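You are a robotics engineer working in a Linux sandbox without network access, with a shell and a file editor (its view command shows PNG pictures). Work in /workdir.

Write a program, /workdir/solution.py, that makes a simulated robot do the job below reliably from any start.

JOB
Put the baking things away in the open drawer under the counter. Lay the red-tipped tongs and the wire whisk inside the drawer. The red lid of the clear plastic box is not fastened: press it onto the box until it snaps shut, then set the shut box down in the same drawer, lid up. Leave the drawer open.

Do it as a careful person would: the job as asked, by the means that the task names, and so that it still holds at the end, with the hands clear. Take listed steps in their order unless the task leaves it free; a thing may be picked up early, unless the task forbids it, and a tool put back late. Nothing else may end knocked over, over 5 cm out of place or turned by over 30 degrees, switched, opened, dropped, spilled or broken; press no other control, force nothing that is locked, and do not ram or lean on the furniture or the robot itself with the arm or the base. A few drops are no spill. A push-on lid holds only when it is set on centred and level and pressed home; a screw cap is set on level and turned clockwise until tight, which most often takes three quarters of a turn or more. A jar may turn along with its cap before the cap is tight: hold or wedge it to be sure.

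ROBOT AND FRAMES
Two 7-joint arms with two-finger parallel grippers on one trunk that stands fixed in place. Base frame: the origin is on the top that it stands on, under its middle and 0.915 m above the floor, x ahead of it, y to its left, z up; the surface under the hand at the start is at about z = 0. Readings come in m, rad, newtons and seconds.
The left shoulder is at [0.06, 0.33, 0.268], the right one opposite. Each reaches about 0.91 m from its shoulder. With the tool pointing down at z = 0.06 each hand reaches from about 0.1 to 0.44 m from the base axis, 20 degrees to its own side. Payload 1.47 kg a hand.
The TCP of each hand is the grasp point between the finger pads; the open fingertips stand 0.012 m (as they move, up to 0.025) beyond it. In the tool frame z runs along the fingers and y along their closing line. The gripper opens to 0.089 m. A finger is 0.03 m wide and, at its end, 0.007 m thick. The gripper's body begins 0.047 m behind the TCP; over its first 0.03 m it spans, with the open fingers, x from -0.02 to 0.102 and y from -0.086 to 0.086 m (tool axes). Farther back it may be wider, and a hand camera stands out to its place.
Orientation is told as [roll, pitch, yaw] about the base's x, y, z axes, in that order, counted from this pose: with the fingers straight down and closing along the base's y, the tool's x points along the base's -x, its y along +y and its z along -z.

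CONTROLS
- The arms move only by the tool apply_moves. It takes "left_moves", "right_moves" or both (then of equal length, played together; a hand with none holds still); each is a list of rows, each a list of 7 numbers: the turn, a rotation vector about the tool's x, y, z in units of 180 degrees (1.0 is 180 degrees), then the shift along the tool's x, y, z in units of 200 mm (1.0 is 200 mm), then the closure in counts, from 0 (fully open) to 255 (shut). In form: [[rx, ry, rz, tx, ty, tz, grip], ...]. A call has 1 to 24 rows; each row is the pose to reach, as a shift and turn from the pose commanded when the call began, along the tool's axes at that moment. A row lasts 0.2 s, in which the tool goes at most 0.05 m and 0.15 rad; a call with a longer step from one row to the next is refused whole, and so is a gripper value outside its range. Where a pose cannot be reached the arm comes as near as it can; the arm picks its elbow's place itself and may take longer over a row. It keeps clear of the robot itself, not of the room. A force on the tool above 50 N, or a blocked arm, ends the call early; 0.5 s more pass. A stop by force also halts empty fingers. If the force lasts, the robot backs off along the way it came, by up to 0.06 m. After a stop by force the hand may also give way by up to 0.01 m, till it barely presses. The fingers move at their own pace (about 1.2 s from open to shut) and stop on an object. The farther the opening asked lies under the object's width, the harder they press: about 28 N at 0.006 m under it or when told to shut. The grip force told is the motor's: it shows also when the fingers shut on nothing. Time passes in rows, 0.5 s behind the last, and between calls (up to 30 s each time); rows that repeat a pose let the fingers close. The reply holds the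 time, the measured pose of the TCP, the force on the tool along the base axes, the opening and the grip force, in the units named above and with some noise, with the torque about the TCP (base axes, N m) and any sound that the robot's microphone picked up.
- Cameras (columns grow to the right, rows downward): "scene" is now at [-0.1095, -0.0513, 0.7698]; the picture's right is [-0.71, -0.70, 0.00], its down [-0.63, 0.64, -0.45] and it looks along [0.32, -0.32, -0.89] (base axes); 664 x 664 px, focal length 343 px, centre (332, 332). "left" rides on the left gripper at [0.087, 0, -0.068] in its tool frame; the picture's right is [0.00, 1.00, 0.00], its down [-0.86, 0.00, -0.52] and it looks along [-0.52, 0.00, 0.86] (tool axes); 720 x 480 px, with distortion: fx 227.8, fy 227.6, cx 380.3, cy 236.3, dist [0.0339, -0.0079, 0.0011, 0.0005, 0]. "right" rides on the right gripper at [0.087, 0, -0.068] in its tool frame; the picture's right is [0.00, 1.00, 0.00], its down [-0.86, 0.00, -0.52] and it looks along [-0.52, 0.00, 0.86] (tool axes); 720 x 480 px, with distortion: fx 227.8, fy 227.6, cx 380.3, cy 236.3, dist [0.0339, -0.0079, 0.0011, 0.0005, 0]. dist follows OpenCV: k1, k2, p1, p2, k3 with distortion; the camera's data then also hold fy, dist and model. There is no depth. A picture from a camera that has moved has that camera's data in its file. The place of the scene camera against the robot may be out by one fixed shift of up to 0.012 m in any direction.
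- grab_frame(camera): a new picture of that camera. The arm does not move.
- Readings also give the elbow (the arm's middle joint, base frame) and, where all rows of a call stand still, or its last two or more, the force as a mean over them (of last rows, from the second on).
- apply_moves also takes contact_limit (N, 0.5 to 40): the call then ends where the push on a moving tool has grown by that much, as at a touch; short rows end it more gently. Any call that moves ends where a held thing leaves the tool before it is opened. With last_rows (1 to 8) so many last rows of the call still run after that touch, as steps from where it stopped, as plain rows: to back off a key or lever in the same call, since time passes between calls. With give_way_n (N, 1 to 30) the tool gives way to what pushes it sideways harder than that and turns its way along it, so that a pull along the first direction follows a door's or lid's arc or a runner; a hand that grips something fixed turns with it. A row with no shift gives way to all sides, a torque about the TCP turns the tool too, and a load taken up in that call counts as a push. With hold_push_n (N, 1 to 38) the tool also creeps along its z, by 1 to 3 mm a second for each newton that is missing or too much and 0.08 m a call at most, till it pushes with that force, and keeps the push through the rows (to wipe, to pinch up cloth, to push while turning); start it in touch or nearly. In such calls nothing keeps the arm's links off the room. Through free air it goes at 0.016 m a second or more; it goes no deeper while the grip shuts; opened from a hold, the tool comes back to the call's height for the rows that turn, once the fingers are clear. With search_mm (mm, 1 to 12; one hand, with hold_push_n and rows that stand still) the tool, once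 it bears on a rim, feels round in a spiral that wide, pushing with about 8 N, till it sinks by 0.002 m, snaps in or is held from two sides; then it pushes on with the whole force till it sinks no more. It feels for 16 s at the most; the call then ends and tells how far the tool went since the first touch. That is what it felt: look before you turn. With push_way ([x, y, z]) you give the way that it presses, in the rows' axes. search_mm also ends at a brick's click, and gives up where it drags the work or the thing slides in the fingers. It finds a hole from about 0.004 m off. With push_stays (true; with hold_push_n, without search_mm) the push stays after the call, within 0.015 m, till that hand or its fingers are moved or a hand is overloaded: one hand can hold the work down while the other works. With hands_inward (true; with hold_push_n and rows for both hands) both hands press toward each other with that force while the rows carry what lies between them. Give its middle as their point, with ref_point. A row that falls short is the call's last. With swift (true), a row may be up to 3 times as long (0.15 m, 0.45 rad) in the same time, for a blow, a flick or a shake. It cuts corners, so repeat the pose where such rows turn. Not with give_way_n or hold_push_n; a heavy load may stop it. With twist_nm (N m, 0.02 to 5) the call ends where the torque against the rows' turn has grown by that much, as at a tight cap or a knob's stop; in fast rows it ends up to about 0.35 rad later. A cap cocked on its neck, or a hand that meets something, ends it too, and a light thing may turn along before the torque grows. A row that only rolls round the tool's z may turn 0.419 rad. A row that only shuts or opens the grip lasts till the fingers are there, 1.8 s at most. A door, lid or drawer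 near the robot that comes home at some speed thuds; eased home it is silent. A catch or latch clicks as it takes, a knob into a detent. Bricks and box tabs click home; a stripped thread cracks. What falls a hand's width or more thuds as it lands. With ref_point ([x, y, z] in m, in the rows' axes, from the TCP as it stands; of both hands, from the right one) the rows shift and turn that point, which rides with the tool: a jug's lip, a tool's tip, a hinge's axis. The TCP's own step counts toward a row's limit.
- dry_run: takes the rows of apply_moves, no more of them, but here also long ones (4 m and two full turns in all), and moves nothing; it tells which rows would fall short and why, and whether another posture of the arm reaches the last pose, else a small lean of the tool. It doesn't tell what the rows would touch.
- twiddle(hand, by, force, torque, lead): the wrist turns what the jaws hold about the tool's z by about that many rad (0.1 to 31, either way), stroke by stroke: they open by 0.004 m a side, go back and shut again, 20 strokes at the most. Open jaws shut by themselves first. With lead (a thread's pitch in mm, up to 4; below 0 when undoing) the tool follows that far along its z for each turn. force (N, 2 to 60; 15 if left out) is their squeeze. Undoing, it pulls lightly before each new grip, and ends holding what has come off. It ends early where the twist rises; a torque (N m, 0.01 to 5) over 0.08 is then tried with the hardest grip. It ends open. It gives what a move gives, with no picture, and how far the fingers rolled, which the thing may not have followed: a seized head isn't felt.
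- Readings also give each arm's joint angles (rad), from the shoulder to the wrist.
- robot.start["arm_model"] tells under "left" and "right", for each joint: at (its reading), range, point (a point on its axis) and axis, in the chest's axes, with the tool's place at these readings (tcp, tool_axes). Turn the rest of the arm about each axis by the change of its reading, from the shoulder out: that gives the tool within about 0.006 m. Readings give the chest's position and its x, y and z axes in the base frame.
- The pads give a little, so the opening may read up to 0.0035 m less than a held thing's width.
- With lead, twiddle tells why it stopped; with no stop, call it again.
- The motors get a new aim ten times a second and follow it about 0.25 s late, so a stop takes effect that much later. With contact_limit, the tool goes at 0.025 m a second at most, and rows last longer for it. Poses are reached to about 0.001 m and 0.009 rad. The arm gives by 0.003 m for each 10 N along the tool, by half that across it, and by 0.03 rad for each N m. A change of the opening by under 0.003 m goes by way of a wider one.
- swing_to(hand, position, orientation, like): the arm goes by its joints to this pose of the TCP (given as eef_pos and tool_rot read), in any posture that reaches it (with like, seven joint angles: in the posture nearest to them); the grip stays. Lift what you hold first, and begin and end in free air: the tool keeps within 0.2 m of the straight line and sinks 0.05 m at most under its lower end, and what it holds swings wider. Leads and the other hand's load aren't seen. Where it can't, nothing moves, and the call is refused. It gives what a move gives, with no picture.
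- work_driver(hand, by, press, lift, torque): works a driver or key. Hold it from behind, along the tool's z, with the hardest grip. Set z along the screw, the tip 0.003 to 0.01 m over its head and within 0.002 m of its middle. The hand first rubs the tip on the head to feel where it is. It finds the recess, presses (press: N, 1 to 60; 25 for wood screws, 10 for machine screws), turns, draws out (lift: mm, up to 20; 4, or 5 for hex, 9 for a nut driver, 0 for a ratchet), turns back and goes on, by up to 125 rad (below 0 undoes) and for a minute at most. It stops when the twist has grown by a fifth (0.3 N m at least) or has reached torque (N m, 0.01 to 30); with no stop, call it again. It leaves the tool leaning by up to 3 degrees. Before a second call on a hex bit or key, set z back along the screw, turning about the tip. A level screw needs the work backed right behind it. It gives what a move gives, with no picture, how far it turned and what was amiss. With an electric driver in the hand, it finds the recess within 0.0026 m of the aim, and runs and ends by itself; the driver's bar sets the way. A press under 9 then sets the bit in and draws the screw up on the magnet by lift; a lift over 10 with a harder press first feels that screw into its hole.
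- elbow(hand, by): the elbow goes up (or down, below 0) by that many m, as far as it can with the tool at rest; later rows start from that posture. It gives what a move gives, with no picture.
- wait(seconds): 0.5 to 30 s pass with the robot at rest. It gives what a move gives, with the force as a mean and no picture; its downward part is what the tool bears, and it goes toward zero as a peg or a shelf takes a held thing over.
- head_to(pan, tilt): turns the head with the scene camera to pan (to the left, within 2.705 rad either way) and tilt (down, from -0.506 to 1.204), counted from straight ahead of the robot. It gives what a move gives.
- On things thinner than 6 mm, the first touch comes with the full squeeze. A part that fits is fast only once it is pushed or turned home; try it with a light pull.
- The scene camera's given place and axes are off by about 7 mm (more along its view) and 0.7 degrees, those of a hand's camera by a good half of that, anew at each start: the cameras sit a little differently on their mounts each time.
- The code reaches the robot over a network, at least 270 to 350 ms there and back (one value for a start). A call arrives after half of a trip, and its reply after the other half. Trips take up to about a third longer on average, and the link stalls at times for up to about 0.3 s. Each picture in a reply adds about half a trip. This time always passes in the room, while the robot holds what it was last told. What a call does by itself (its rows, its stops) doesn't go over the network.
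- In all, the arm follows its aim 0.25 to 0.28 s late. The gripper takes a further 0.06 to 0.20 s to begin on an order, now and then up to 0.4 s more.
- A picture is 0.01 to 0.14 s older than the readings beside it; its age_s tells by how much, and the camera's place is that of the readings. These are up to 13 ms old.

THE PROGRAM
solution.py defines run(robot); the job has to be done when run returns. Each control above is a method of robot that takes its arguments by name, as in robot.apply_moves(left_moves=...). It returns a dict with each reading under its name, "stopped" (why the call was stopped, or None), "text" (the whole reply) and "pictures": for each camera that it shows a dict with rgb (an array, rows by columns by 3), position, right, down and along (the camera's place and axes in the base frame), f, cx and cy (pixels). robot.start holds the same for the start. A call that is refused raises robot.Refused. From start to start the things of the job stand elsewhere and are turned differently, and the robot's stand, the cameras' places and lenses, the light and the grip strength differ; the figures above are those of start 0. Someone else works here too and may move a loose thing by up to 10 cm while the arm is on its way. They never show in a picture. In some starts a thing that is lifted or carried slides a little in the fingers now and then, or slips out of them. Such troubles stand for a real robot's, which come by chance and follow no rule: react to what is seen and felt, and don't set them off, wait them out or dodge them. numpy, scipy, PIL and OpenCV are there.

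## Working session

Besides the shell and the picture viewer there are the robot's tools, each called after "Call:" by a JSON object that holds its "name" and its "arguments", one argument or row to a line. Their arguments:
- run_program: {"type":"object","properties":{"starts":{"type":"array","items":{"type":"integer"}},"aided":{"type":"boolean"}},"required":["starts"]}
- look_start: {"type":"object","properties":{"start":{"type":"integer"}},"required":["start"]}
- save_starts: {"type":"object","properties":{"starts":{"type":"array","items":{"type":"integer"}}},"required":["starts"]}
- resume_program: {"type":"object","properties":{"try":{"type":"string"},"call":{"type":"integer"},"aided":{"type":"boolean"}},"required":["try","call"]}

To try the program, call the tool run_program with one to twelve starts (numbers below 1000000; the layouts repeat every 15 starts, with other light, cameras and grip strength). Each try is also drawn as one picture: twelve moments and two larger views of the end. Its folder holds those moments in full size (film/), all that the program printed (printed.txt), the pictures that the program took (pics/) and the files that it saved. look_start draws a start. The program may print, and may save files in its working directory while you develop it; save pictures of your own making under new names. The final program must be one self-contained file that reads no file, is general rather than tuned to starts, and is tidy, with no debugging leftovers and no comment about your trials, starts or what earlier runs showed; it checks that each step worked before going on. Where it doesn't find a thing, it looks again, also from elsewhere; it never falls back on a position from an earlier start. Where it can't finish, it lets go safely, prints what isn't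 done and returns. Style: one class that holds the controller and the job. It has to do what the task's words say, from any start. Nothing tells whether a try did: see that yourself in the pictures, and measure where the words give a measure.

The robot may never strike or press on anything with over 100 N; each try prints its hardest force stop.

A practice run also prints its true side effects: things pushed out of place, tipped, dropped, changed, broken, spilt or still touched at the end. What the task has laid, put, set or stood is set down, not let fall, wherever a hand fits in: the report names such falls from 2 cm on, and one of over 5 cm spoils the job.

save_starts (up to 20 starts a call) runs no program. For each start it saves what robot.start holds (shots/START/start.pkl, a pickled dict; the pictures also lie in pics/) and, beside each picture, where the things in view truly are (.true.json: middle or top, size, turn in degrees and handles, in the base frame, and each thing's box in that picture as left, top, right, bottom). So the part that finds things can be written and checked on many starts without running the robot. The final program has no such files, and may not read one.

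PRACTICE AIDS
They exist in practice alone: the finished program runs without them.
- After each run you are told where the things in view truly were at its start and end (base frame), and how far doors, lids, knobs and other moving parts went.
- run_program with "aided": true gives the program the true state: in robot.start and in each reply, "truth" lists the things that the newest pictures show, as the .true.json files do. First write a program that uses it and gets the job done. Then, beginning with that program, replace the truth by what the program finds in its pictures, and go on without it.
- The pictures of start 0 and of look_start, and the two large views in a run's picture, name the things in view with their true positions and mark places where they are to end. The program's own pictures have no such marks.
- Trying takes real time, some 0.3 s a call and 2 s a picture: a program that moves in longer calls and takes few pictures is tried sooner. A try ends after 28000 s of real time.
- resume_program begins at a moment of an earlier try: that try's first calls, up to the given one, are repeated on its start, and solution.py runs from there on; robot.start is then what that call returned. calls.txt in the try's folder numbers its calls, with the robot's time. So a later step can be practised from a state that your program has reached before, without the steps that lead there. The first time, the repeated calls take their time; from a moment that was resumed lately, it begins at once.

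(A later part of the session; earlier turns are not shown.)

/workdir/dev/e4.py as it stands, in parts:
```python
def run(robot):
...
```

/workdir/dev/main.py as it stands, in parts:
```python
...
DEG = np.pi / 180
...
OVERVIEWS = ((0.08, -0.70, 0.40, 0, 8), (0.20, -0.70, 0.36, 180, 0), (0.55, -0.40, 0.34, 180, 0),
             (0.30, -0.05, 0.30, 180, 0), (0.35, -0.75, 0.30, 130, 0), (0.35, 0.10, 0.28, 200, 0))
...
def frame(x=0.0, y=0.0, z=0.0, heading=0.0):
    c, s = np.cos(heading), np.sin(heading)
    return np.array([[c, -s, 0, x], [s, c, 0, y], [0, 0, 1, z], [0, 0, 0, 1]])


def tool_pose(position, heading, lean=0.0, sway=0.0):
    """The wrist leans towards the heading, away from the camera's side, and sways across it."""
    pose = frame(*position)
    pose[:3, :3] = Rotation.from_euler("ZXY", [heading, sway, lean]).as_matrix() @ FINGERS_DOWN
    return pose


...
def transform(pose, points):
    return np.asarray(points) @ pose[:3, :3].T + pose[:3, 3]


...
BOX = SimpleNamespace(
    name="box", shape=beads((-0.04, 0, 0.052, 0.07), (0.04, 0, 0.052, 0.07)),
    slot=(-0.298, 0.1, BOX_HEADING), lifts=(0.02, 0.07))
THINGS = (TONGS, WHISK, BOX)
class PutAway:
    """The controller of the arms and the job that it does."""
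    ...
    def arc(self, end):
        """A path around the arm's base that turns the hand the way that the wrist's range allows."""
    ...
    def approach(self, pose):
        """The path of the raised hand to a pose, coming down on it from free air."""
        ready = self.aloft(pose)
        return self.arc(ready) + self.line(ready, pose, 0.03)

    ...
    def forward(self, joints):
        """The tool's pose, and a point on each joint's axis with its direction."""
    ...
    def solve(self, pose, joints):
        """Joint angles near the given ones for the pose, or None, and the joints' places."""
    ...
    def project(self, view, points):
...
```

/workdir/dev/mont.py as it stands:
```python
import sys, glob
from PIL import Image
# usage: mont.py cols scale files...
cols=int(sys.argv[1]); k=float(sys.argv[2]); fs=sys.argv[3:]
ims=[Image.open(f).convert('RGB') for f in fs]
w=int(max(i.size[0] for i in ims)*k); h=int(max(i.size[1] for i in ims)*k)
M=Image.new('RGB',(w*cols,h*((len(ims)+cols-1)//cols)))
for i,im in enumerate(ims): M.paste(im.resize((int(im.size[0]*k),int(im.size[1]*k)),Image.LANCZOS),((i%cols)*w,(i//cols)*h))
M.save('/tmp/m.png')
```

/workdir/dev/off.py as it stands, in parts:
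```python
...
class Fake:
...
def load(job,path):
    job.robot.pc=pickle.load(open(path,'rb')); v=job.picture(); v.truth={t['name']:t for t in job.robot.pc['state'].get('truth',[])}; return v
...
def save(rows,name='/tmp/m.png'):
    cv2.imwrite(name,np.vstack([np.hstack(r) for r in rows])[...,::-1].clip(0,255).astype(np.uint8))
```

Call:
{"name": "run_program", "arguments": {
  "starts": [0],
  "aided": true
}}

```text
start 0: the program ran to its end; ended at 442 s after 180 calls; force stops 0; side effects: none; picture: runs/008_start0/film.png
truly, at the start (base frame, m): tongs middle [0.16, -0.687, 0.015], turned -167.0 degrees; narrow cupboard drawer inside top [0.462, -0.46, -0.156], turned 90.0 degrees; whisk middle [-0.007, -0.492, 0.027], turned -155.0 degrees; food box middle [0.22, -0.02, 0.03], turned 90.0 degrees; lid middle [0.22, -0.02, 0.061], turned 90.0 degrees; black slotted spoon middle [-0.1, -0.805, 0.015], turned -90.0 degrees; blender power key middle [-0.231, -0.7, 0.096], slid to -0.0 (shut 0.0, open 0.002); blender pulse key middle [-0.231, -0.64, 0.096], slid to -0.0 (shut 0.0, open 0.002); blender jar middle [-0.331, -0.645, 0.257], turned 90.0 degrees; browning dial middle [-0.228, -0.862, 0.049], turned to 100.0 degrees (shut 0.0, open 240.0); open bag of shredded cheese middle [-0.185, -0.988, 0.095], turned 88.0 degrees
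truly, at the end (base frame, m): tongs middle [0.16, -0.687, 0.015], turned -167.0 degrees; narrow cupboard drawer inside top [0.462, -0.46, -0.156], turned 90.0 degrees; whisk middle [0.61, -0.43, -0.13], turned 102.0 degrees; lid middle [0.409, -0.365, -0.097], turned 135.0 degrees; narrow cupboard drawer middle [0.528, -0.46, -0.137], slid to 0.475 (shut 0.0, open 0.475)
truly, parts that move: blender power key slides from 0 (shut) to 2 (open) mm: -0 at the start, -0 to -0 on the way, -0 at the end; blender pulse key slides from 0 (shut) to 2 (open) mm: -0 at the start, -0 to -0 on the way, -0 at the end; browning dial turns from 0 (shut) to 240 (open) degrees: 100 at the start, 100 to 100 on the way, 100 at the end; narrow cupboard drawer slides from 0 (shut) to 475 (open) mm: 475 at the start, 475 to 475 on the way, 475 at the end; left wide cupboard door turns from 0 (shut) to 108 (open) degrees: 0 at the start, 0 to 0 on the way, 0 at the end; narrow cupboard door turns from 0 (shut) to 108 (open) degrees: 0 at the start, 0 to 0 on the way, 0 at the end
arm was blocked (forearm on something outside); the commanded pose is now the measured one [] [ 0.1159 -0.7021  0.388 ]
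Setback while trying to press the lid shut: the arm did not get through: stopped in row 9 (right hand): the arm was blocked (forearm on something outside); the commanded pose is now the measured one.
   ! apply_moves stopped in row 10 (right hand): the arm was blocked; the commanded pose is now the measured one [] [ 0.1184 -0.7039  0.3885]
Setback while trying to press the lid shut: the arm did not get through: stopped in row 10 (right hand): the arm was blocked; the commanded pose is now the measured one.
   ! apply_moves stopped in row 11 (right hand): the arm was blocked (forearm on something outside); the commanded pose is now the measured one [] [ 0.1243 -0.7032  0.3864]
Setback while trying to press the lid shut: the arm did not get through: stopped in row 11 (right hand): the arm was blocked (forearm on something outside); the commanded pose is now the measured one.
   ! apply_moves stopped in row 12 (right hand): the arm was blocked (forearm on something outside); the commanded pose is now the measured one [] [ 0.1287 -0.7026  0.3828]
Setback while trying to press the lid shut: the arm did not get through: stopped in row 12 (right hand): the arm was blocked (forearm on something outside); the commanded pose is now the measured one.
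[352s] locate v33 box (0.219,-0.023,0.00,90) 0.87 err(-3,1,-0) cpu 6
   confirm v34 box 0.94 shift [-2.  3.  0.] err(-0,3,-0)
   ! apply_moves stopped in row 4 (right hand): the force on the tool changed by as much as was asked; the commanded pose now lies on the row's line, as far along as the tool got ['heard: snap'] [ 0.2163 -0.0197  0.077 ]
[366s] feel touch z 0.0770 short 10.0 w 0.0886
[370s] locate v35 box (0.219,-0.023,0.00,90) 0.84 err(-3,1,-0) cpu 6
   confirm v36 box 0.92 shift [4. 4. 1.] err(1,-3,0)
[386s] feel touch z 0.0764 short 9.5 w 0.0890
[398s] locate v37 box (0.214,-0.028,0.00,138) 0.88 err(-2,3,0) cpu 6
[398s] plan box #0 hold [0.053 0.    0.024] side -0 lean 70 sway 0 lift 0.02 n6 turn -3 to (0.410,-0.362,-0.13,-45)
   confirm v38 box 0.81 shift [-1.  4. -0.] err(2,-0,0)
[416s] feel free z 0.0214 short 3.6 w 0.0882
[418s] take width 0.0782 q [ 2.  -1.7 -2.   2.4 -0.7  1.  -1.6]
[428s] feel touch z -0.1334 short 3.3 w 0.0782
[432s] follow fell short [ 0.4756 -0.4292 -0.1183] q [ 2.52 -1.88 -2.04  0.36 -0.63  2.19 -2.57]
[442s] locate v39 box (0.406,-0.365,-0.16,135) 0.78 err(2,2,-0)
```

```bash
cd /workdir; cut -c1-210 runs/008_start0/printed.txt | head -50
```

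```text
[15s] survey_room drawer [ 0.7078 -0.4625] edge -0.406 tongs(0.152,-0.675,0.00,193)0.30 whisk(-0.005,-0.486,0.00,205)0.93 cpu 11
[30s] locate v4 tongs (0.152,-0.673,0.00,193) 0.74 err(5,-1,0)
[30s] plan tongs #0 hold [-0.025  0.     0.027] side -0 lean 0 sway 0 lift 0.04 n6 turn -13 to (0.468,-0.577,-0.13,180)
   confirm v5 tongs 0.56 shift [ 0. -2.  0.] err(5,1,0)
Setback while trying to lay the tongs in the drawer: the tongs did not stay in place.
[50s] locate v6 tongs (0.156,-0.671,0.00,193) 0.73 err(0,-2,0)
[50s] plan tongs #0 hold [-0.025  0.     0.027] side -0 lean 0 sway 0 lift 0.04 n6 turn -13 to (0.468,-0.577,-0.13,180)
   confirm v7 tongs 0.56 shift [-4. -4.  0.] err(5,1,0)
Setback while trying to lay the tongs in the drawer: the tongs did not stay in place.
[70s] locate v8 tongs (0.154,-0.671,0.00,193) 0.73 err(2,-2,0)
[70s] plan tongs #0 hold [-0.025  0.     0.027] side -0 lean 0 sway 0 lift 0.04 n6 turn -13 to (0.468,-0.577,-0.13,180)
   confirm v9 tongs 0.57 shift [-2. -4.  0.] err(5,1,0)
Setback while trying to lay the tongs in the drawer: the tongs did not stay in place.
[89s] locate v10 tongs (0.154,-0.671,0.00,193) 0.73 err(2,-2,0)
[89s] plan tongs #0 hold [-0.025  0.     0.027] side -0 lean 0 sway 0 lift 0.04 n6 turn -13 to (0.468,-0.577,-0.13,180)
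   confirm v11 tongs 0.57 shift [ 0. -4.  0.] err(3,2,0)
Setback while trying to lay the tongs in the drawer: the tongs did not stay in place.
[110s] locate v12 tongs (0.154,-0.671,0.00,193) 0.73 err(2,-2,0)
[110s] plan tongs #0 hold [-0.025  0.     0.027] side -0 lean 0 sway 0 lift 0.04 n6 turn -13 to (0.468,-0.577,-0.13,180)
   confirm v13 tongs 0.56 shift [ 0. -2.  0.] err(3,-0,0)
Setback while trying to lay the tongs in the drawer: the tongs did not stay in place.
[129s] locate v14 tongs (0.152,-0.673,0.00,193) 0.73 err(5,-1,0)
[129s] plan tongs #0 hold [-0.025  0.     0.027] side -0 lean 0 sway 0 lift 0.04 n6 turn -13 to (0.468,-0.577,-0.13,180)
   confirm v15 tongs 0.57 shift [ 0. -2.  0.] err(5,1,0)
Setback while trying to lay the tongs in the drawer: the tongs did not stay in place.
Not done: lay the tongs in the drawer.
[150s] locate v16 whisk (-0.009,-0.486,0.00,204) 0.92 err(-1,-6,-1)
[150s] plan whisk #4 hold [-0.049  0.006  0.036] side 0 lean 15 sway -15 lift 0.04 n6 turn -102 to (0.613,-0.427,-0.13,102)
   ! apply_moves stopped in row 15 (right hand): the arm was blocked (forearm on something outside); the commanded pose is now the measured one [] [-0.0044 -0.5837  0.1978]
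Setback while trying to lay the whisk in the drawer: the arm did not get through: stopped in row 15 (right hand): the arm was blocked (forearm on something outside); the commanded pose is now the measured one.
[168s] locate v17 whisk (-0.007,-0.486,0.00,204) 0.93 err(-2,-5,-1)
[168s] plan whisk #3 hold [-0.049  0.006  0.036] side 0 lean 15 sway -15 lift 0.04 n6 turn -102 to (0.613,-0.427,-0.13,102)
   ! apply_moves stopped in row 19 (right hand): the arm was blocked (forearm on something outside); the commanded pose is now the measured one [] [ 0.0025 -0.5863  0.185 ]
Setback while trying to lay the whisk in the drawer: the arm did not get through: stopped in row 19 (right hand): the arm was blocked (forearm on something outside); the commanded pose is now the measured one.
[186s] locate v18 whisk (-0.007,-0.486,0.00,204) 0.93 err(-2,-5,-1)
[186s] plan whisk #3 hold [-0.049  0.006  0.036] side 0 lean 15 sway -15 lift 0.04 n6 turn -102 to (0.613,-0.427,-0.13,102)
   ! apply_moves stopped in row 19 (right hand): the arm was blocked (forearm on something outside); the commanded pose is now the measured one [] [ 0.002  -0.5871  0.185 ]
Setback while trying to lay the whisk in the drawer: the arm did not get through: stopped in row 19 (right hand): the arm was blocked (forearm on something outside); the commanded pose is now the measured one.
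[205s] locate v19 whisk (-0.007,-0.486,0.00,204) 0.93 err(-2,-5,-1)
[205s] plan whisk #3 hold [-0.049  0.006  0.036] side 0 lean 15 sway -15 lift 0.04 n6 turn -102 to (0.613,-0.427,-0.13,102)
   ! apply_moves stopped in row 19 (right hand): the arm was blocked (forearm on something outside); the commanded pose is now the measured one [] [ 0.0043 -0.5884  0.1853]
Setback while trying to lay the whisk in the drawer: the arm did not get through: stopped in row 19 (right hand): the arm was blocked (forearm on something outside); the commanded pose is now the measured one.
[223s] locate v20 whisk (-0.007,-0.486,0.00,204) 0.93 err(-2,-5,-1)
[223s] plan whisk #3 hold [-0.049  0.006  0.036] side 0 lean 15 sway -15 lift 0.04 n6 turn -102 to (0.613,-0.427,-0.13,102)
   ! apply_moves stopped in row 19 (right hand): the arm was blocked (forearm on something outside); the commanded pose is now the measured one [] [ 0.0024 -0.5866  0.1858]
Setback while trying to lay the whisk in the drawer: the arm did not get through: stopped in row 19 (right hand): the arm was blocked (forearm on something outside); the commanded pose is now the measured one.
[242s] locate v21 whisk (-0.007,-0.486,0.00,204) 0.93 err(-2,-5,-1)
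[242s] plan whisk #3 hold [-0.049  0.006  0.036] side 0 lean 15 sway -15 lift 0.04 n6 turn -102 to (0.613,-0.427,-0.13,102)
   confirm v22 whisk 0.88 shift [-4. -4.  1.] err(3,-3,0)
[263s] feel free z 0.0371 short 1.6 w 0.0500
```

View /workdir/runs/008_start0/film.png

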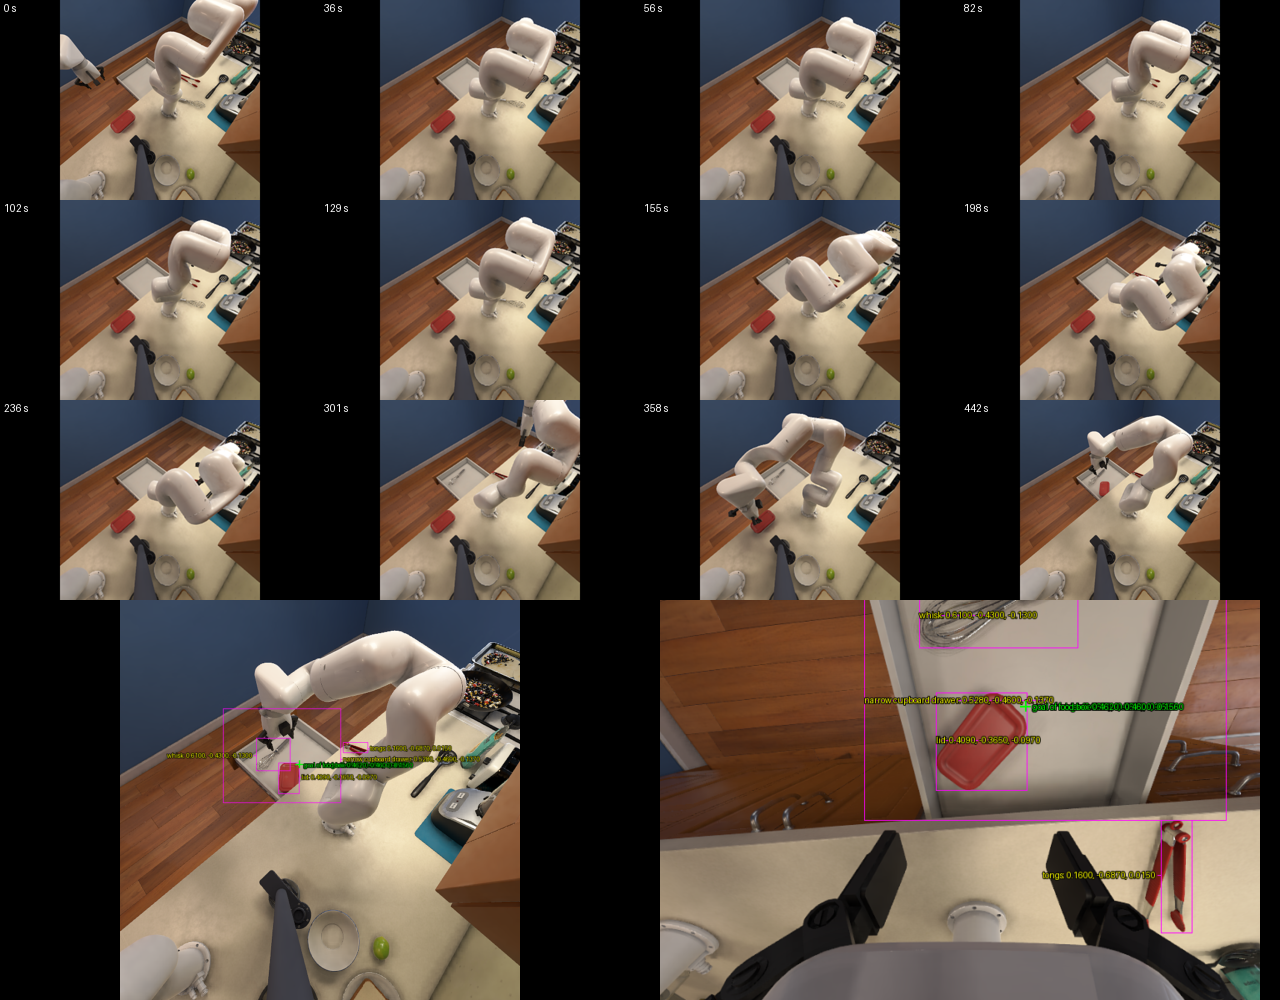

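```bash
cd /workdir; python3 - <<'EOF'
import pickle,numpy as np
np.set_printoptions(precision=2,suppress=True,linewidth=170)
for i in (1,2,3,4,5,6,7,15,16,17,18,21,22,23,24,33,34,35,36,37,38,39):
    s=pickle.load(open(f'runs/008_start0/v{i:02d}.pkl','rb'))['state']
    print(i,np.array(s['right_eef_pos']),np.array(s['right_tool_rot']),'q',np.array(s['right_joint angles']),'el',np.array(s['right_elbow']))
print(s['left_eef_pos'],s['left_elbow'],s['left_joint angles'])
st=pickle.load(open('shots/0/start.pkl','rb'))
m=st['arm_model']['right']
for k in m: print(k,np.array(m[k]).round(3).tolist())
EOF
sed -n 50,62p runs/008_start0/printed.txt | cut -c1-200; head -5 runs/008_start0/calls.txt | cut -c1-200; grep -n "def swing" -A12 dev/base.py
```

```text
1 [ 0.08 -0.7   0.4 ] [-0.    0.14 -0.01] q [-1.43 -0.33  0.    1.88 -0.13  1.6   1.72] el [ 0.05 -0.29  0.56]
2 [ 0.2  -0.7   0.36] [-0.01 -0.   -3.14] q [-0.83 -0.28 -0.32  1.94 -0.09  1.48 -1.13] el [ 0.02 -0.32  0.56]
3 [ 0.55 -0.4   0.34] [-0.   -0.    3.14] q [-0.33  0.06  0.2   1.66 -0.01  1.43 -0.13] el [ 0.13 -0.34  0.56]
4 [ 0.15 -0.66  0.22] [ 0.   -0.    1.83] q [-0.99 -0.44 -0.29  2.48 -0.14  1.09  0.12] el [ 0.01 -0.27  0.55]
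5 [ 0.18 -0.67  0.11] [-0.01 -0.   -2.92] q [-0.68 -0.2  -0.57  2.61 -0.17  0.71 -1.34] el [ 0.03 -0.34  0.56]
6 [ 0.15 -0.66  0.22] [ 0.   -0.01  1.83] q [-0.98 -0.44 -0.29  2.47 -0.14  1.1   0.12] el [ 0.01 -0.27  0.56]
7 [ 0.18 -0.66  0.11] [ 0.   -0.   -2.92] q [-0.68 -0.22 -0.56  2.62 -0.18  0.72 -1.31] el [ 0.02 -0.34  0.57]
15 [ 0.17 -0.67  0.11] [ 0.   -0.   -2.92] q [-0.65 -0.22 -0.6   2.62 -0.19  0.71 -1.32] el [ 0.03 -0.34  0.56]
16 [-0.02 -0.56  0.25] [-0.   -0.32  1.23] q [-1.36 -0.57 -0.45  2.41 -0.17  1.57  0.23] el [ 0.01 -0.22  0.54]
17 [-0.02 -0.56  0.25] [-0.01 -0.31  1.23] q [-1.46 -0.57 -0.38  2.43 -0.15  1.55  0.19] el [ 0.03 -0.22  0.54]
18 [-0.02 -0.56  0.25] [ 0.   -0.31  1.23] q [-1.46 -0.56 -0.37  2.43 -0.14  1.56  0.19] el [ 0.03 -0.22  0.54]
21 [-0.02 -0.56  0.25] [ 0.   -0.32  1.23] q [-1.56 -0.54 -0.29  2.42 -0.11  1.55  0.14] el [ 0.04 -0.23  0.54]
22 [ 0.03 -0.5   0.11] [-0.27  0.25 -2.79] q [-1.08 -0.79 -0.78  2.87 -0.41  1.29 -1.78] el [-0.06 -0.18  0.5 ]
23 [ 0.61 -0.43  0.17] [0.   0.06 2.96] q [ 0.5   0.38 -0.76  1.84  0.31  0.98 -0.21] el [ 0.2  -0.29  0.53]
24 [ 0.08 -0.7   0.4 ] [0.   0.14 0.  ] q [-0.31 -0.52 -0.79  1.84 -0.48  1.75  2.05] el [-0.06 -0.33  0.54]
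33 [ 0.21 -0.03  0.22] [ 0.   -0.01 -2.04] q [ 1.85 -0.58 -0.65  2.48 -0.37  1.18  0.33] el [ 0.12 -0.44  0.54]
34 [ 0.22 -0.02  0.18] [-0.    0.    3.14] q [ 1.64 -0.41 -0.52  2.55 -0.25  0.96  1.3 ] el [ 0.09 -0.4   0.55]
35 [ 0.21 -0.03  0.22] [-0.   -0.01 -2.04] q [ 1.81 -0.56 -0.62  2.48 -0.34  1.16  0.3 ] el [ 0.12 -0.44  0.54]
36 [ 0.22 -0.02  0.18] [-0.    0.   -0.01] q [ 2.24 -0.74 -1.04  2.51 -0.68  1.18 -1.48] el [ 0.21 -0.44  0.5 ]
37 [ 0.22 -0.03  0.22] [ 0.   -0.01 -2.05] q [ 1.71 -0.52 -0.55  2.48 -0.29  1.13  0.26] el [ 0.1  -0.43  0.55]
38 [ 0.3  -0.11  0.02] [-0.    1.22 -0.73] q [ 1.96 -1.67 -1.97  2.25 -0.62  1.23 -1.71] el [ 0.21 -0.58  0.21]
39 [ 0.4  -0.36  0.17] [0.   0.07 3.05] q [ 0.39 -0.46 -0.47  2.62 -0.26  0.89  0.21] el [-0.01 -0.38  0.55]
[0.4409, 0.3793, 0.3199] [0.0161, 0.3287, 0.5642] [-0.091, -0.323, -0.031, 2.103, -0.01, 1.36, -2.262]
at [-1.457, -0.265, -0.08, 1.99, -0.021, 1.416, 1.611]
range [[-3.054, 3.054], [-2.025, 2.059], [-3.054, 3.054], [-0.052, 3.159], [-3.054, 3.054], [-1.658, 3.107], [-3.054, 3.054]]
point [[0.06, -0.33, 0.0], [0.06, -0.33, 0.0], [0.051, -0.254, 0.283], [0.053, -0.304, 0.296], [0.065, -0.654, 0.32], [0.065, -0.654, 0.32], [0.068, -0.73, 0.223]]
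axis [[0.0, 0.0, 1.0], [0.994, 0.114, 0.0], [-0.03, 0.26, 0.965], [0.999, 0.037, 0.021], [0.04, -0.987, -0.154], [0.999, 0.04, 0.0], [0.0, 0.0, -1.0]]
[263s] feel free z 0.0371 short 1.6 w 0.0500
[265s] take width 0.0205 q [-1.1 -0.6 -0.9  3.  -0.5  1.  -1.8]
[281s] feel touch z -0.1193 short 3.8 w 0.0205
[293s] locate v23 whisk (0.611,-0.429,-0.16,103) 0.91 err(0,-1,1)
   ! apply_moves stopped in row 9 (right hand): the arm was blocked; the commanded pose is now the measured one [] [ 0.1184 -0.7048  0.3876]
Setback while trying to press the lid shut: the arm did not get through: stopped in row 9 (right hand): the arm was blocked; the commanded pose is now the measured one.
   ! apply_moves stopped in row 9 (right hand): the arm was blocked (forearm on something outside); the commanded pose is now the measured one [] [ 0.1159 -0.7021  0.388 ]
Setback while trying to press the lid shut: the arm did not get through: stopped in row 9 (right hand): the arm was blocked (forearm on something outside); the commanded pose is now the measured one.
   ! apply_moves stopped in row 10 (right hand): the arm was blocked; the commanded pose is now the measured one [] [ 0.1184 -0.7039  0.3885]
Setback while trying to press the lid shut: the arm did not get through: stopped in row 10 (right hand): the arm was blocked; the commanded pose is now the measured one.
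   ! apply_moves stopped in row 11 (right hand): the arm was blocked (forearm on something outside); the commanded pose is now the measured one [] [ 0.1243 -0.7032  0.3864]
Setback while trying to press the lid shut: the arm did not get through: stopped in row 11 (right hand): the arm was blocked (forearm on something outside); the commanded pose is now the measured one.
   ! apply_moves stopped in row 12 (right hand): the arm was blocked (forearm on something outside); the commanded pose is now the measured one [] [ 0.1287 -0.7026  0.3828]
1 2.6 s swing_to
2 3.9 s apply_moves
3 4.2 s grab_frame
4 9.2 s apply_moves
5 11.1 s apply_moves
67:def swing(c, h, p, R, seed):
68-    k = Kin(c.r.start, h)
69-    q, e = k.ik(np.array(p, float), R, seed)
70-    rep = c.take(c.r.swing_to(hand=h, position=[float(x) for x in p], orientation=to_rpy(R), like=[float(x) for x in q]))
71-    print('swing', h, p, np.round(q, 2), '->', rep[h + '_eef_pos'], rep[h + '_tool_rot'], rep[h + '_joint angles'], rep['stopped'], rep['time_s'])
72-    return rep
73-
74-def tr(rep, *names):
75-    for t in rep.get('truth', []):
76-        if t['name'] in names: print('    T', {k: v for k, v in t.items() if k != 'box'})
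77-STD = ('eef_pos', 'tool_rot', '_force', 'ft_torque', 'grip_width', 'joint angles', 'elbow', 'chest', 'head pan', 'time_s', 'joints allow')
78-def extra(rep):
79-    for l in rep['text'].split('\n'):Traceback (most recent call last):
  File "<stdin>", line 9, in <module>
numpy._core._exceptions._UFuncOutputCastingError: Cannot cast ufunc 'multiply' output from dtype('float64') to dtype('bool') with casting rule 'same_kind'
```

```bash
cd /workdir; cat dev/e4.py | cut -c1-220; cut -c1-220 runs/005_start0/printed.txt | head -30
cat >> dev/off.py <<'EOF'
def jobrun(run,n):
    s=int(run.split('start')[1])%15
    job=PutAway(Fake(pickle.load(open(f'/workdir/shots/{s}/start.pkl','rb'))))
    p=f'/workdir/runs/{run}/v{n:02d}.pkl'
    job.mount,job.drawer,job.edge,job.poses=pickle.load(open(p,'rb'))['job']
    v=load(job,p); job.aim=job.tool
    return job,v
EOF
cat > /tmp/k.py <<'EOF'
exec(open('/workdir/dev/off.py').read())
np.set_printoptions(precision=2)
for a,b in ((1,2),(2,3),(3,4),(4,5),(15,16),(21,22),(23,24),(33,34),(35,36),(37,38)):
    job,_=jobrun('008_start0',a); j2,_=jobrun('008_start0',b)
    q=job.joints
    path=job.approach(j2.tool) if b in (5,22,34,36,38) else job.arc(j2.tool)
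    for p in path:
        q,pts=job.solve(p,q)
        if q is None: break
    print(a,b,'from',job.joints,'model',q,'real',j2.joints)
EOF
python3 /tmp/k.py
```

```text
def run(robot):
    c = Ctl(robot)
    c.last.update(robot.wait(seconds=0.5))
    B = np.array([0.2, -0.048, 0]); yh = -7
    u = np.array([np.cos(np.radians(yh)), np.sin(np.radians(yh)), 0])
    R = deg(0, 70, yh)
    c.go('right', [0.33, -0.06, 0.16], deg(0, 0, -40))
    c.go('right', B + 0.15 * u + [0, 0, 0.1], R)
    c.go('right', B + 0.125 * u + [0, 0, 0.035], R, hold=1)
    c.pic('right', 'a'); tr(c.last, 'lid', 'food box')
    c.go('right', B + 0.115 * u + [0, 0, 0.025], R, hold=1)
    rep = c.go('right', B + 0.04 * u + [0, 0, 0.024], R, step=0.005, contact_limit=3); extra(rep)
    c.pic('right', 'b'); tr(c.last, 'lid', 'food box')
    p = c.pose('right')[0]
    for g in (35, 45, 55, 65, 255):
        rep = c.go('right', p, R, grip=g, hold=2); extra(rep); tr(rep, 'lid', 'food box')
    rep = c.go('right', p + [0, 0, 0.03], R, step=0.01, hold=4); extra(rep); print(rep['right_ft_torque'])
    c.pic('right', 'c'); tr(c.last, 'lid', 'food box')
    c.pic('scene', 's1')
    yh = -45
    u = np.array([np.cos(np.radians(yh)), np.sin(np.radians(yh)), 0]); R = deg(0, 70, yh)
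    rep = c.go('right', [0.33, -0.2, 0.06], R, step=0.02, ang=0.06)
    rep = c.go('right', np.array([0.40, -0.353, 0.06]) + 0.05 * u, R, step=0.02)
    c.pic('right', 'd'); tr(c.last, 'lid', 'food box')
    rep = c.go('right', np.array([0.40, -0.353, -0.11]) + 0.05 * u, R, step=0.02); extra(rep)
    rep = c.go('right', np.array([0.40, -0.353, -0.15]) + 0.05 * u, R, step=0.003, contact_limit=3); extra(rep)
    c.pic('right', 'e'); tr(c.last, 'lid', 'food box')
    c.pic('scene', 's2')
    p = c.pose('right')[0]
    rep = c.go('right', p, R, grip=0, hold=2); extra(rep); tr(rep, 'lid', 'food box')
    rep = c.go('right', p - 0.06 * R[:, 2], R, step=0.01, contact_limit=5); extra(rep); tr(rep, 'lid', 'food box')
    rep = c.go('right', c.pose('right')[0] + [0, 0, 0.15], R); extra(rep)
    c.pic('right', 'f'); tr(c.last, 'lid', 'food box')
go right [ 0.33 -0.06  0.16] -> [0.3284, -0.0623, 0.1583] [0.0, 0.0, -0.702] F [-1.3, -0.7, 0.1] w 0.0889 ff 0.0 stop None q [0.504, -0.216, 0.274, 2.475, 0.075, 0.876, -1.716] t 51.3
go right [ 0.349 -0.066  0.1  ] -> [0.3503, -0.0658, 0.0996] [0.004, 1.218, -0.12] F [-0.1, 0.5, -0.9] w 0.0889 ff 0.1 stop None q [0.279, 0.771, 0.157, 1.613, 0.457, 1.854, -2.702] t 54.4
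go right [ 0.324 -0.063  0.035] -> [0.3195, -0.064, 0.0354] [-0.004, 1.22, -0.119] F [0.6, -0.3, 0.1] w 0.0889 ff 0.1 stop None q [0.298, 0.845, 0.169, 1.707, 0.443, 1.696, -2.754] t 55.8
    T {'name': 'food box', 'centre': [0.2, -0.048, 0.03], 'size': [0.162, 0.09, 0.061], 'yaw': 173.0, 'tilt': 0, 'foot_top_z': [0.0, 0.061]}
    T {'name': 'lid', 'centre': [0.2, -0.048, 0.059], 'size': [0.17, 0.098, 0.017], 'yaw': 173.0, 'tilt': 0, 'foot_top_z': [0.051, 0.068]}
go right [ 0.314 -0.062  0.025] -> [0.3138, -0.0613, 0.0253] [-0.002, 1.22, -0.126] F [-0.8, 0.4, -0.8] w 0.0889 ff 0.1 stop None q [0.302, 0.855, 0.173, 1.726, 0.452, 1.663, -2.759] t 57.5
go right [ 0.24  -0.053  0.024] -> [0.2432, -0.0526, 0.0246] [-0.004, 1.22, -0.127] F [-1.1, -0.5, -0.2] w 0.0889 ff 0.1 stop None q [0.349, 0.728, 0.202, 1.99, 0.522, 1.513, -2.787] t 61.5
    T {'name': 'food box', 'centre': [0.193, -0.047, 0.03], 'size': [0.162, 0.09, 0.061], 'yaw': 173.0, 'tilt': 0, 'foot_top_z': [0.0, 0.061]}
    T {'name': 'lid', 'centre': [0.193, -0.047, 0.059], 'size': [0.17, 0.098, 0.017], 'yaw': 173.0, 'tilt': 0, 'foot_top_z': [0.051, 0.068]}
go right [ 0.243 -0.053  0.025] -> [0.2433, -0.0538, 0.0248] [0.014, 1.225, -0.112] F [-0.8, 0.3, 0.4] w 0.079 ff 7.6 stop None q [0.344, 0.731, 0.204, 1.99, 0.524, 1.518, -2.796] t 63.6
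    X left_mean force: [-0.1, 0.4, 0.0]
    X right_mean force: [-0.32, 0.21, 0.3]
    T {'name': 'food box', 'centre': [0.192, -0.048, 0.03], 'size': [0.162, 0.09, 0.061], 'yaw': 173.0, 'tilt': 0, 'foot_top_z': [0.0, 0.061]}
    T {'name': 'lid', 'centre': [0.192, -0.048, 0.059], 'size': [0.17, 0.098, 0.017], 'yaw': 173.0, 'tilt': 0, 'foot_top_z': [0.051, 0.068]}
go right [ 0.243 -0.053  0.025] -> [0.2436, -0.0516, 0.0248] [0.005, 1.227, -0.108] F [0.0, -1.1, 3.7] w 0.079 ff 17.0 stop None q [0.349, 0.738, 0.206, 1.976, 0.517, 1.524, -2.789] t 65.5
    X left_mean force: [0.08, 0.25, 0.11]
    X right_mean force: [0.05, -1.1, 3.82]
    T {'name': 'food box', 'centre': [0.193, -0.046, 0.031], 'size': [0.162, 0.09, 0.061], 'yaw': 174.0, 'tilt': 0, 'foot_top_z': [0.0, 0.061]}
    T {'name': 'lid', 'centre': [0.193, -0.046, 0.06], 'size': [0.17, 0.098, 0.017], 'yaw': 173.0, 'tilt': 0, 'foot_top_z': [0.051, 0.069]}
go right [ 0.243 -0.053  0.025] -> [0.2428, -0.0532, 0.0246] [0.01, 1.22, -0.114] F [-0.3, 0.7, 3.8] w 0.079 ff 27.6 stop None q [0.346, 0.73, 0.206, 1.991, 0.522, 1.513, -2.793] t 66.9
    X left_mean force: [-0.09, 0.3, -0.22]
    X right_mean force: [0.16, 1.16, 3.42]
    T {'name': 'food box', 'centre': [0.192, -0.047, 0.03], 'size': [0.162, 0.09, 0.061], 'yaw': 173.0, 'tilt': 0, 'foot_top_z': [0.0, 0.061]}
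    T {'name': 'lid', 'centre': [0.192, -0.047, 0.059], 'size': [0.17, 0.098, 0.017], 'yaw': 173.0, 'tilt': 0, 'foot_top_z': [0.051, 0.068]}
go right [ 0.243 -0.053  0.025] -> [0.2429, -0.0532, 0.0246] [0.007, 1.22, -0.117] F [0.1, 1.5, 4.4] w 0.079 ff 27.5 stop None q [0.347, 0.73, 0.206, 1.99, 0.522, 1.513, -2.791] t 68.4
    X left_mean force: [-0.18, 0.24, -0.34]
    X right_mean force: [-0.33, -0.94, 4.26]
    T {'name': 'food box', 'centre': [0.192, -0.047, 0.03], 'size': [0.162, 0.09, 0.061], 'yaw': 173.0, 'tilt': 0, 'foot_top_z': [0.0, 0.061]}
    T {'name': 'lid', 'centre': [0.192, -0.047, 0.059], 'size': [0.17, 0.098, 0.017], 'yaw': 173.0, 'tilt': 0, 'foot_top_z': [0.051, 0.068]}
go right [ 0.243 -0.053  0.025] -> [0.2436, -0.052, 0.0251] [-0.014, 1.22, -0.134] F [0.0, -1.2, 3.3] w 0.079 ff 27.6 stop None q [0.349, 0.731, 0.206, 1.984, 0.52, 1.518, -2.782] t 69.9
1 2 from [-1.43 -0.33  0.    1.88 -0.13  1.6   1.72] model [-0.86 -0.28 -0.29  1.94 -0.08  1.48 -1.13] real [-0.83 -0.28 -0.32  1.94 -0.09  1.48 -1.13]
2 3 from [-0.83 -0.28 -0.32  1.94 -0.09  1.48 -1.13] model [-0.37  0.06  0.24  1.66 -0.01  1.43 -0.12] real [-0.33  0.06  0.2   1.66 -0.01  1.43 -0.13]
3 4 from [-0.33  0.06  0.2   1.66 -0.01  1.43 -0.13] model [-0.95 -0.45 -0.33  2.48 -0.16  1.1   0.14] real [-0.99 -0.44 -0.29  2.48 -0.14  1.09  0.12]
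4 5 from [-0.99 -0.44 -0.29  2.48 -0.14  1.09  0.12] model [-0.66 -0.21 -0.59  2.61 -0.18  0.71 -1.33] real [-0.68 -0.2  -0.57  2.61 -0.17  0.71 -1.34]
15 16 from [-0.65 -0.22 -0.6   2.62 -0.19  0.71 -1.32] model [-1.34 -0.58 -0.47  2.41 -0.18  1.58  0.24] real [-1.36 -0.57 -0.45  2.41 -0.17  1.57  0.23]
21 22 from [-1.56 -0.54 -0.29  2.42 -0.11  1.55  0.14] model [-1.08 -0.78 -0.78  2.87 -0.41  1.29 -1.78] real [-1.08 -0.79 -0.78  2.87 -0.41  1.29 -1.78]
23 24 from [ 0.5   0.38 -0.76  1.84  0.31  0.98 -0.21] model [-0.28 -0.54 -0.8   1.84 -0.5   1.75  2.07] real [-0.31 -0.52 -0.79  1.84 -0.48  1.75  2.05]
33 34 from [ 1.85 -0.58 -0.65  2.48 -0.37  1.18  0.33] model [ 1.65 -0.41 -0.53  2.55 -0.25  0.97  1.3 ] real [ 1.64 -0.41 -0.52  2.55 -0.25  0.96  1.3 ]
35 36 from [ 1.81 -0.56 -0.62  2.48 -0.34  1.16  0.3 ] model [ 2.25 -0.74 -1.04  2.51 -0.68  1.17 -1.48] real [ 2.24 -0.74 -1.04  2.51 -0.68  1.18 -1.48]
37 38 from [ 1.71 -0.52 -0.55  2.48 -0.29  1.13  0.26] model [ 1.96 -1.66 -1.97  2.26 -0.61  1.22 -1.71] real [ 1.96 -1.67 -1.97  2.25 -0.62  1.23 -1.71]
```

```bash
cd /workdir; cat > /tmp/k.py <<'EOF'
exec(open('/workdir/dev/off.py').read())
np.set_printoptions(precision=3)
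job,_=jobrun('008_start0',24); q=job.joints
x,y,z,h,l=OVERVIEWS[1]
for i,p in enumerate(job.arc(tool_pose((x,y,z),h*DEG,l*DEG))):
    q,pts=job.solve(p,q)
    ax=job.forward(q)[2]
    if i in (2,5,7,8,9,12,16,20): print(i,p[:3,3],q.round(2),'el',pts[3],ax[3],'wr',pts[5])
for a in (16,17,21):
  job,_=jobrun('008_start0',a); j2,_=jobrun('008_start0',22); q=job.joints
  for i,p in enumerate(job.approach(j2.tool)):
    q,pts=job.solve(p,q)
    ax=job.forward(q)[2]
    if i in (10,14,18,21): print(a,i,p[:3,3],q.round(2),'el',pts[3],ax[3],'wr',pts[5])
EOF
python3 /tmp/k.py; ls runs/008_start0/film; python3 dev/mont.py 2 1 runs/008_start0/film/*0[79]*.png 2>/dev/null
```

```text
2 [ 0.092 -0.704  0.394] [-0.22 -0.6  -0.8   1.89 -0.54  1.72  1.77] el [-0.08  -0.337  0.53 ] [0.73  0.551 0.405] wr [ 0.079 -0.629  0.641]
5 [ 0.106 -0.705  0.39 ] [-0.13 -0.68 -0.82  1.92 -0.59  1.7   1.48] el [-0.099 -0.348  0.519] [0.653 0.604 0.457] wr [ 0.079 -0.628  0.635]
7 [ 0.116 -0.706  0.387] [-0.06 -0.72 -0.84  1.93 -0.61  1.7   1.28] el [-0.11  -0.358  0.511] [0.597 0.634 0.492] wr [ 0.079 -0.629  0.63 ]
8 [ 0.121 -0.706  0.385] [-0.03 -0.75 -0.85  1.93 -0.63  1.7   1.18] el [-0.115 -0.364  0.507] [0.568 0.647 0.509] wr [ 0.079 -0.63   0.628]
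9 [ 0.126 -0.706  0.384] [ 0.   -0.77 -0.85  1.93 -0.64  1.71  1.08] el [-0.119 -0.37   0.502] [0.538 0.659 0.525] wr [ 0.08  -0.632  0.626]
12 [ 0.14  -0.706  0.379] [ 0.11 -0.83 -0.88  1.93 -0.67  1.73  0.78] el [-0.129 -0.392  0.49 ] [0.446 0.688 0.573] wr [ 0.083 -0.639  0.621]
16 [ 0.16  -0.705  0.373] [ 0.26 -0.91 -0.92  1.91 -0.72  1.78  0.37] el [-0.134 -0.424  0.473] [0.318 0.712 0.626] wr [ 0.093 -0.651  0.616]
20 [ 0.18  -0.703  0.366] [ 0.4  -0.97 -0.94  1.88 -0.77  1.84 -0.03] el [-0.131 -0.457  0.458] [0.188 0.72  0.669] wr [ 0.11  -0.662  0.611]
16 10 [-0.006 -0.581  0.208] [-1.08 -0.8  -0.66  2.61 -0.38  1.35 -0.75] el [-0.053 -0.186  0.503] [ 0.9   -0.005  0.436] wr [-0.034 -0.534  0.461]
16 14 [ 0.001 -0.587  0.193] [-0.93 -0.79 -0.81  2.59 -0.41  1.35 -1.14] el [-0.08  -0.206  0.5  ] [ 0.856 -0.001  0.517] wr [-0.047 -0.551  0.444]
16 18 [ 0.008 -0.593  0.178] [-0.73 -0.73 -0.99  2.52 -0.42  1.39 -1.52] el [-0.099 -0.247  0.506] [ 0.831 -0.002  0.556] wr [-0.048 -0.586  0.43 ]
16 21 [ 0.016 -0.571  0.156] [-0.68 -0.74 -1.03  2.57 -0.45  1.41 -1.68] el [-0.107 -0.253  0.502] [0.814 0.004 0.581] wr [-0.038 -0.584  0.408]
17 10 [-0.006 -0.579  0.207] [-1.18 -0.76 -0.59  2.62 -0.33  1.33 -0.81] el [-0.032 -0.184  0.511] [ 0.922 -0.055  0.383] wr [-0.031 -0.532  0.459]
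17 14 [ 0.001 -0.586  0.192] [-1.03 -0.73 -0.75  2.59 -0.34  1.32 -1.21] el [-0.057 -0.205  0.512] [ 0.889 -0.052  0.454] wr [-0.042 -0.55   0.444]
17 18 [ 0.008 -0.592  0.177] [-0.83 -0.64 -0.91  2.52 -0.34  1.36 -1.6 ] el [-0.072 -0.247  0.522] [ 0.878 -0.052  0.475] wr [-0.043 -0.585  0.431]
17 21 [ 0.016 -0.571  0.156] [-0.78 -0.65 -0.95  2.58 -0.38  1.36 -1.76] el [-0.079 -0.252  0.519] [ 0.868 -0.041  0.494] wr [-0.032 -0.583  0.409]
21 10 [-0.006 -0.58   0.208] [-1.28 -0.71 -0.5   2.62 -0.26  1.3  -0.88] el [-0.009 -0.187  0.52 ] [ 0.944 -0.097  0.314] wr [-0.025 -0.533  0.461]
21 14 [ 0.001 -0.586  0.193] [-1.14 -0.67 -0.65  2.6  -0.27  1.29 -1.29] el [-0.031 -0.207  0.523] [ 0.921 -0.098  0.378] wr [-0.036 -0.549  0.445]
21 18 [ 0.008 -0.593  0.178] [-0.96 -0.56 -0.8   2.53 -0.26  1.32 -1.69] el [-0.043 -0.249  0.535] [ 0.918 -0.1    0.384] wr [-0.036 -0.584  0.432]
21 21 [ 0.016 -0.571  0.156] [-0.91 -0.56 -0.84  2.59 -0.29  1.33 -1.85] el [-0.048 -0.254  0.535] [ 0.914 -0.086  0.396] wr [-0.025 -0.582  0.41 ]
00_0s.png
01_36s.png
02_56s.png
03_82s.png
04_102s.png
05_129s.png
06_155s.png
07_198s.png
08_236s.png
09_301s.png
10_358s.png
11_442s.png
```

```bash
cd /workdir; cat >> dev/off.py <<'EOF'
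def show(job,v,name=None,k=0.9):
    im=(v.rgb*(0.55+0.45*v.clear[...,None])).clip(0,255).astype(np.uint8).copy()
    for th in THINGS:
        if th.name in job.poses:
            P=transform(frame(*job.poses[th.name]),th.shape[::2,[0,1,3]]*[1,1,0.5 if th is not BOX else 0.95])
            for x,y in job.project(v,P): cv2.circle(im,(int(x),int(y)),1,(0,255,0),-1)
    if name: cv2.putText(im,name,(5,20),0,0.6,(255,255,0),2)
    return cv2.resize(im,None,fx=k,fy=k,interpolation=cv2.INTER_AREA)
EOF
cat > dev/see.py <<'EOF'
exec(open('/workdir/dev/off.py').read())
# see.py scale cols run:n ...
k,cols=float(sys.argv[1]),int(sys.argv[2]); ims=[]
for a in sys.argv[3:]:
    run,ns=a.split(':')
    for n in ns.split(','):
        job,v=jobrun(run,int(n)); ims.append(show(job,v,f'{run} v{n}',k))
while len(ims)%cols: ims.append(0*ims[0])
save([ims[i:i+cols] for i in range(0,len(ims),cols)])
EOF
python3 dev/see.py 0.62 3 008_start0:5,22,23,34,38,39
```

```text
(no output)
```

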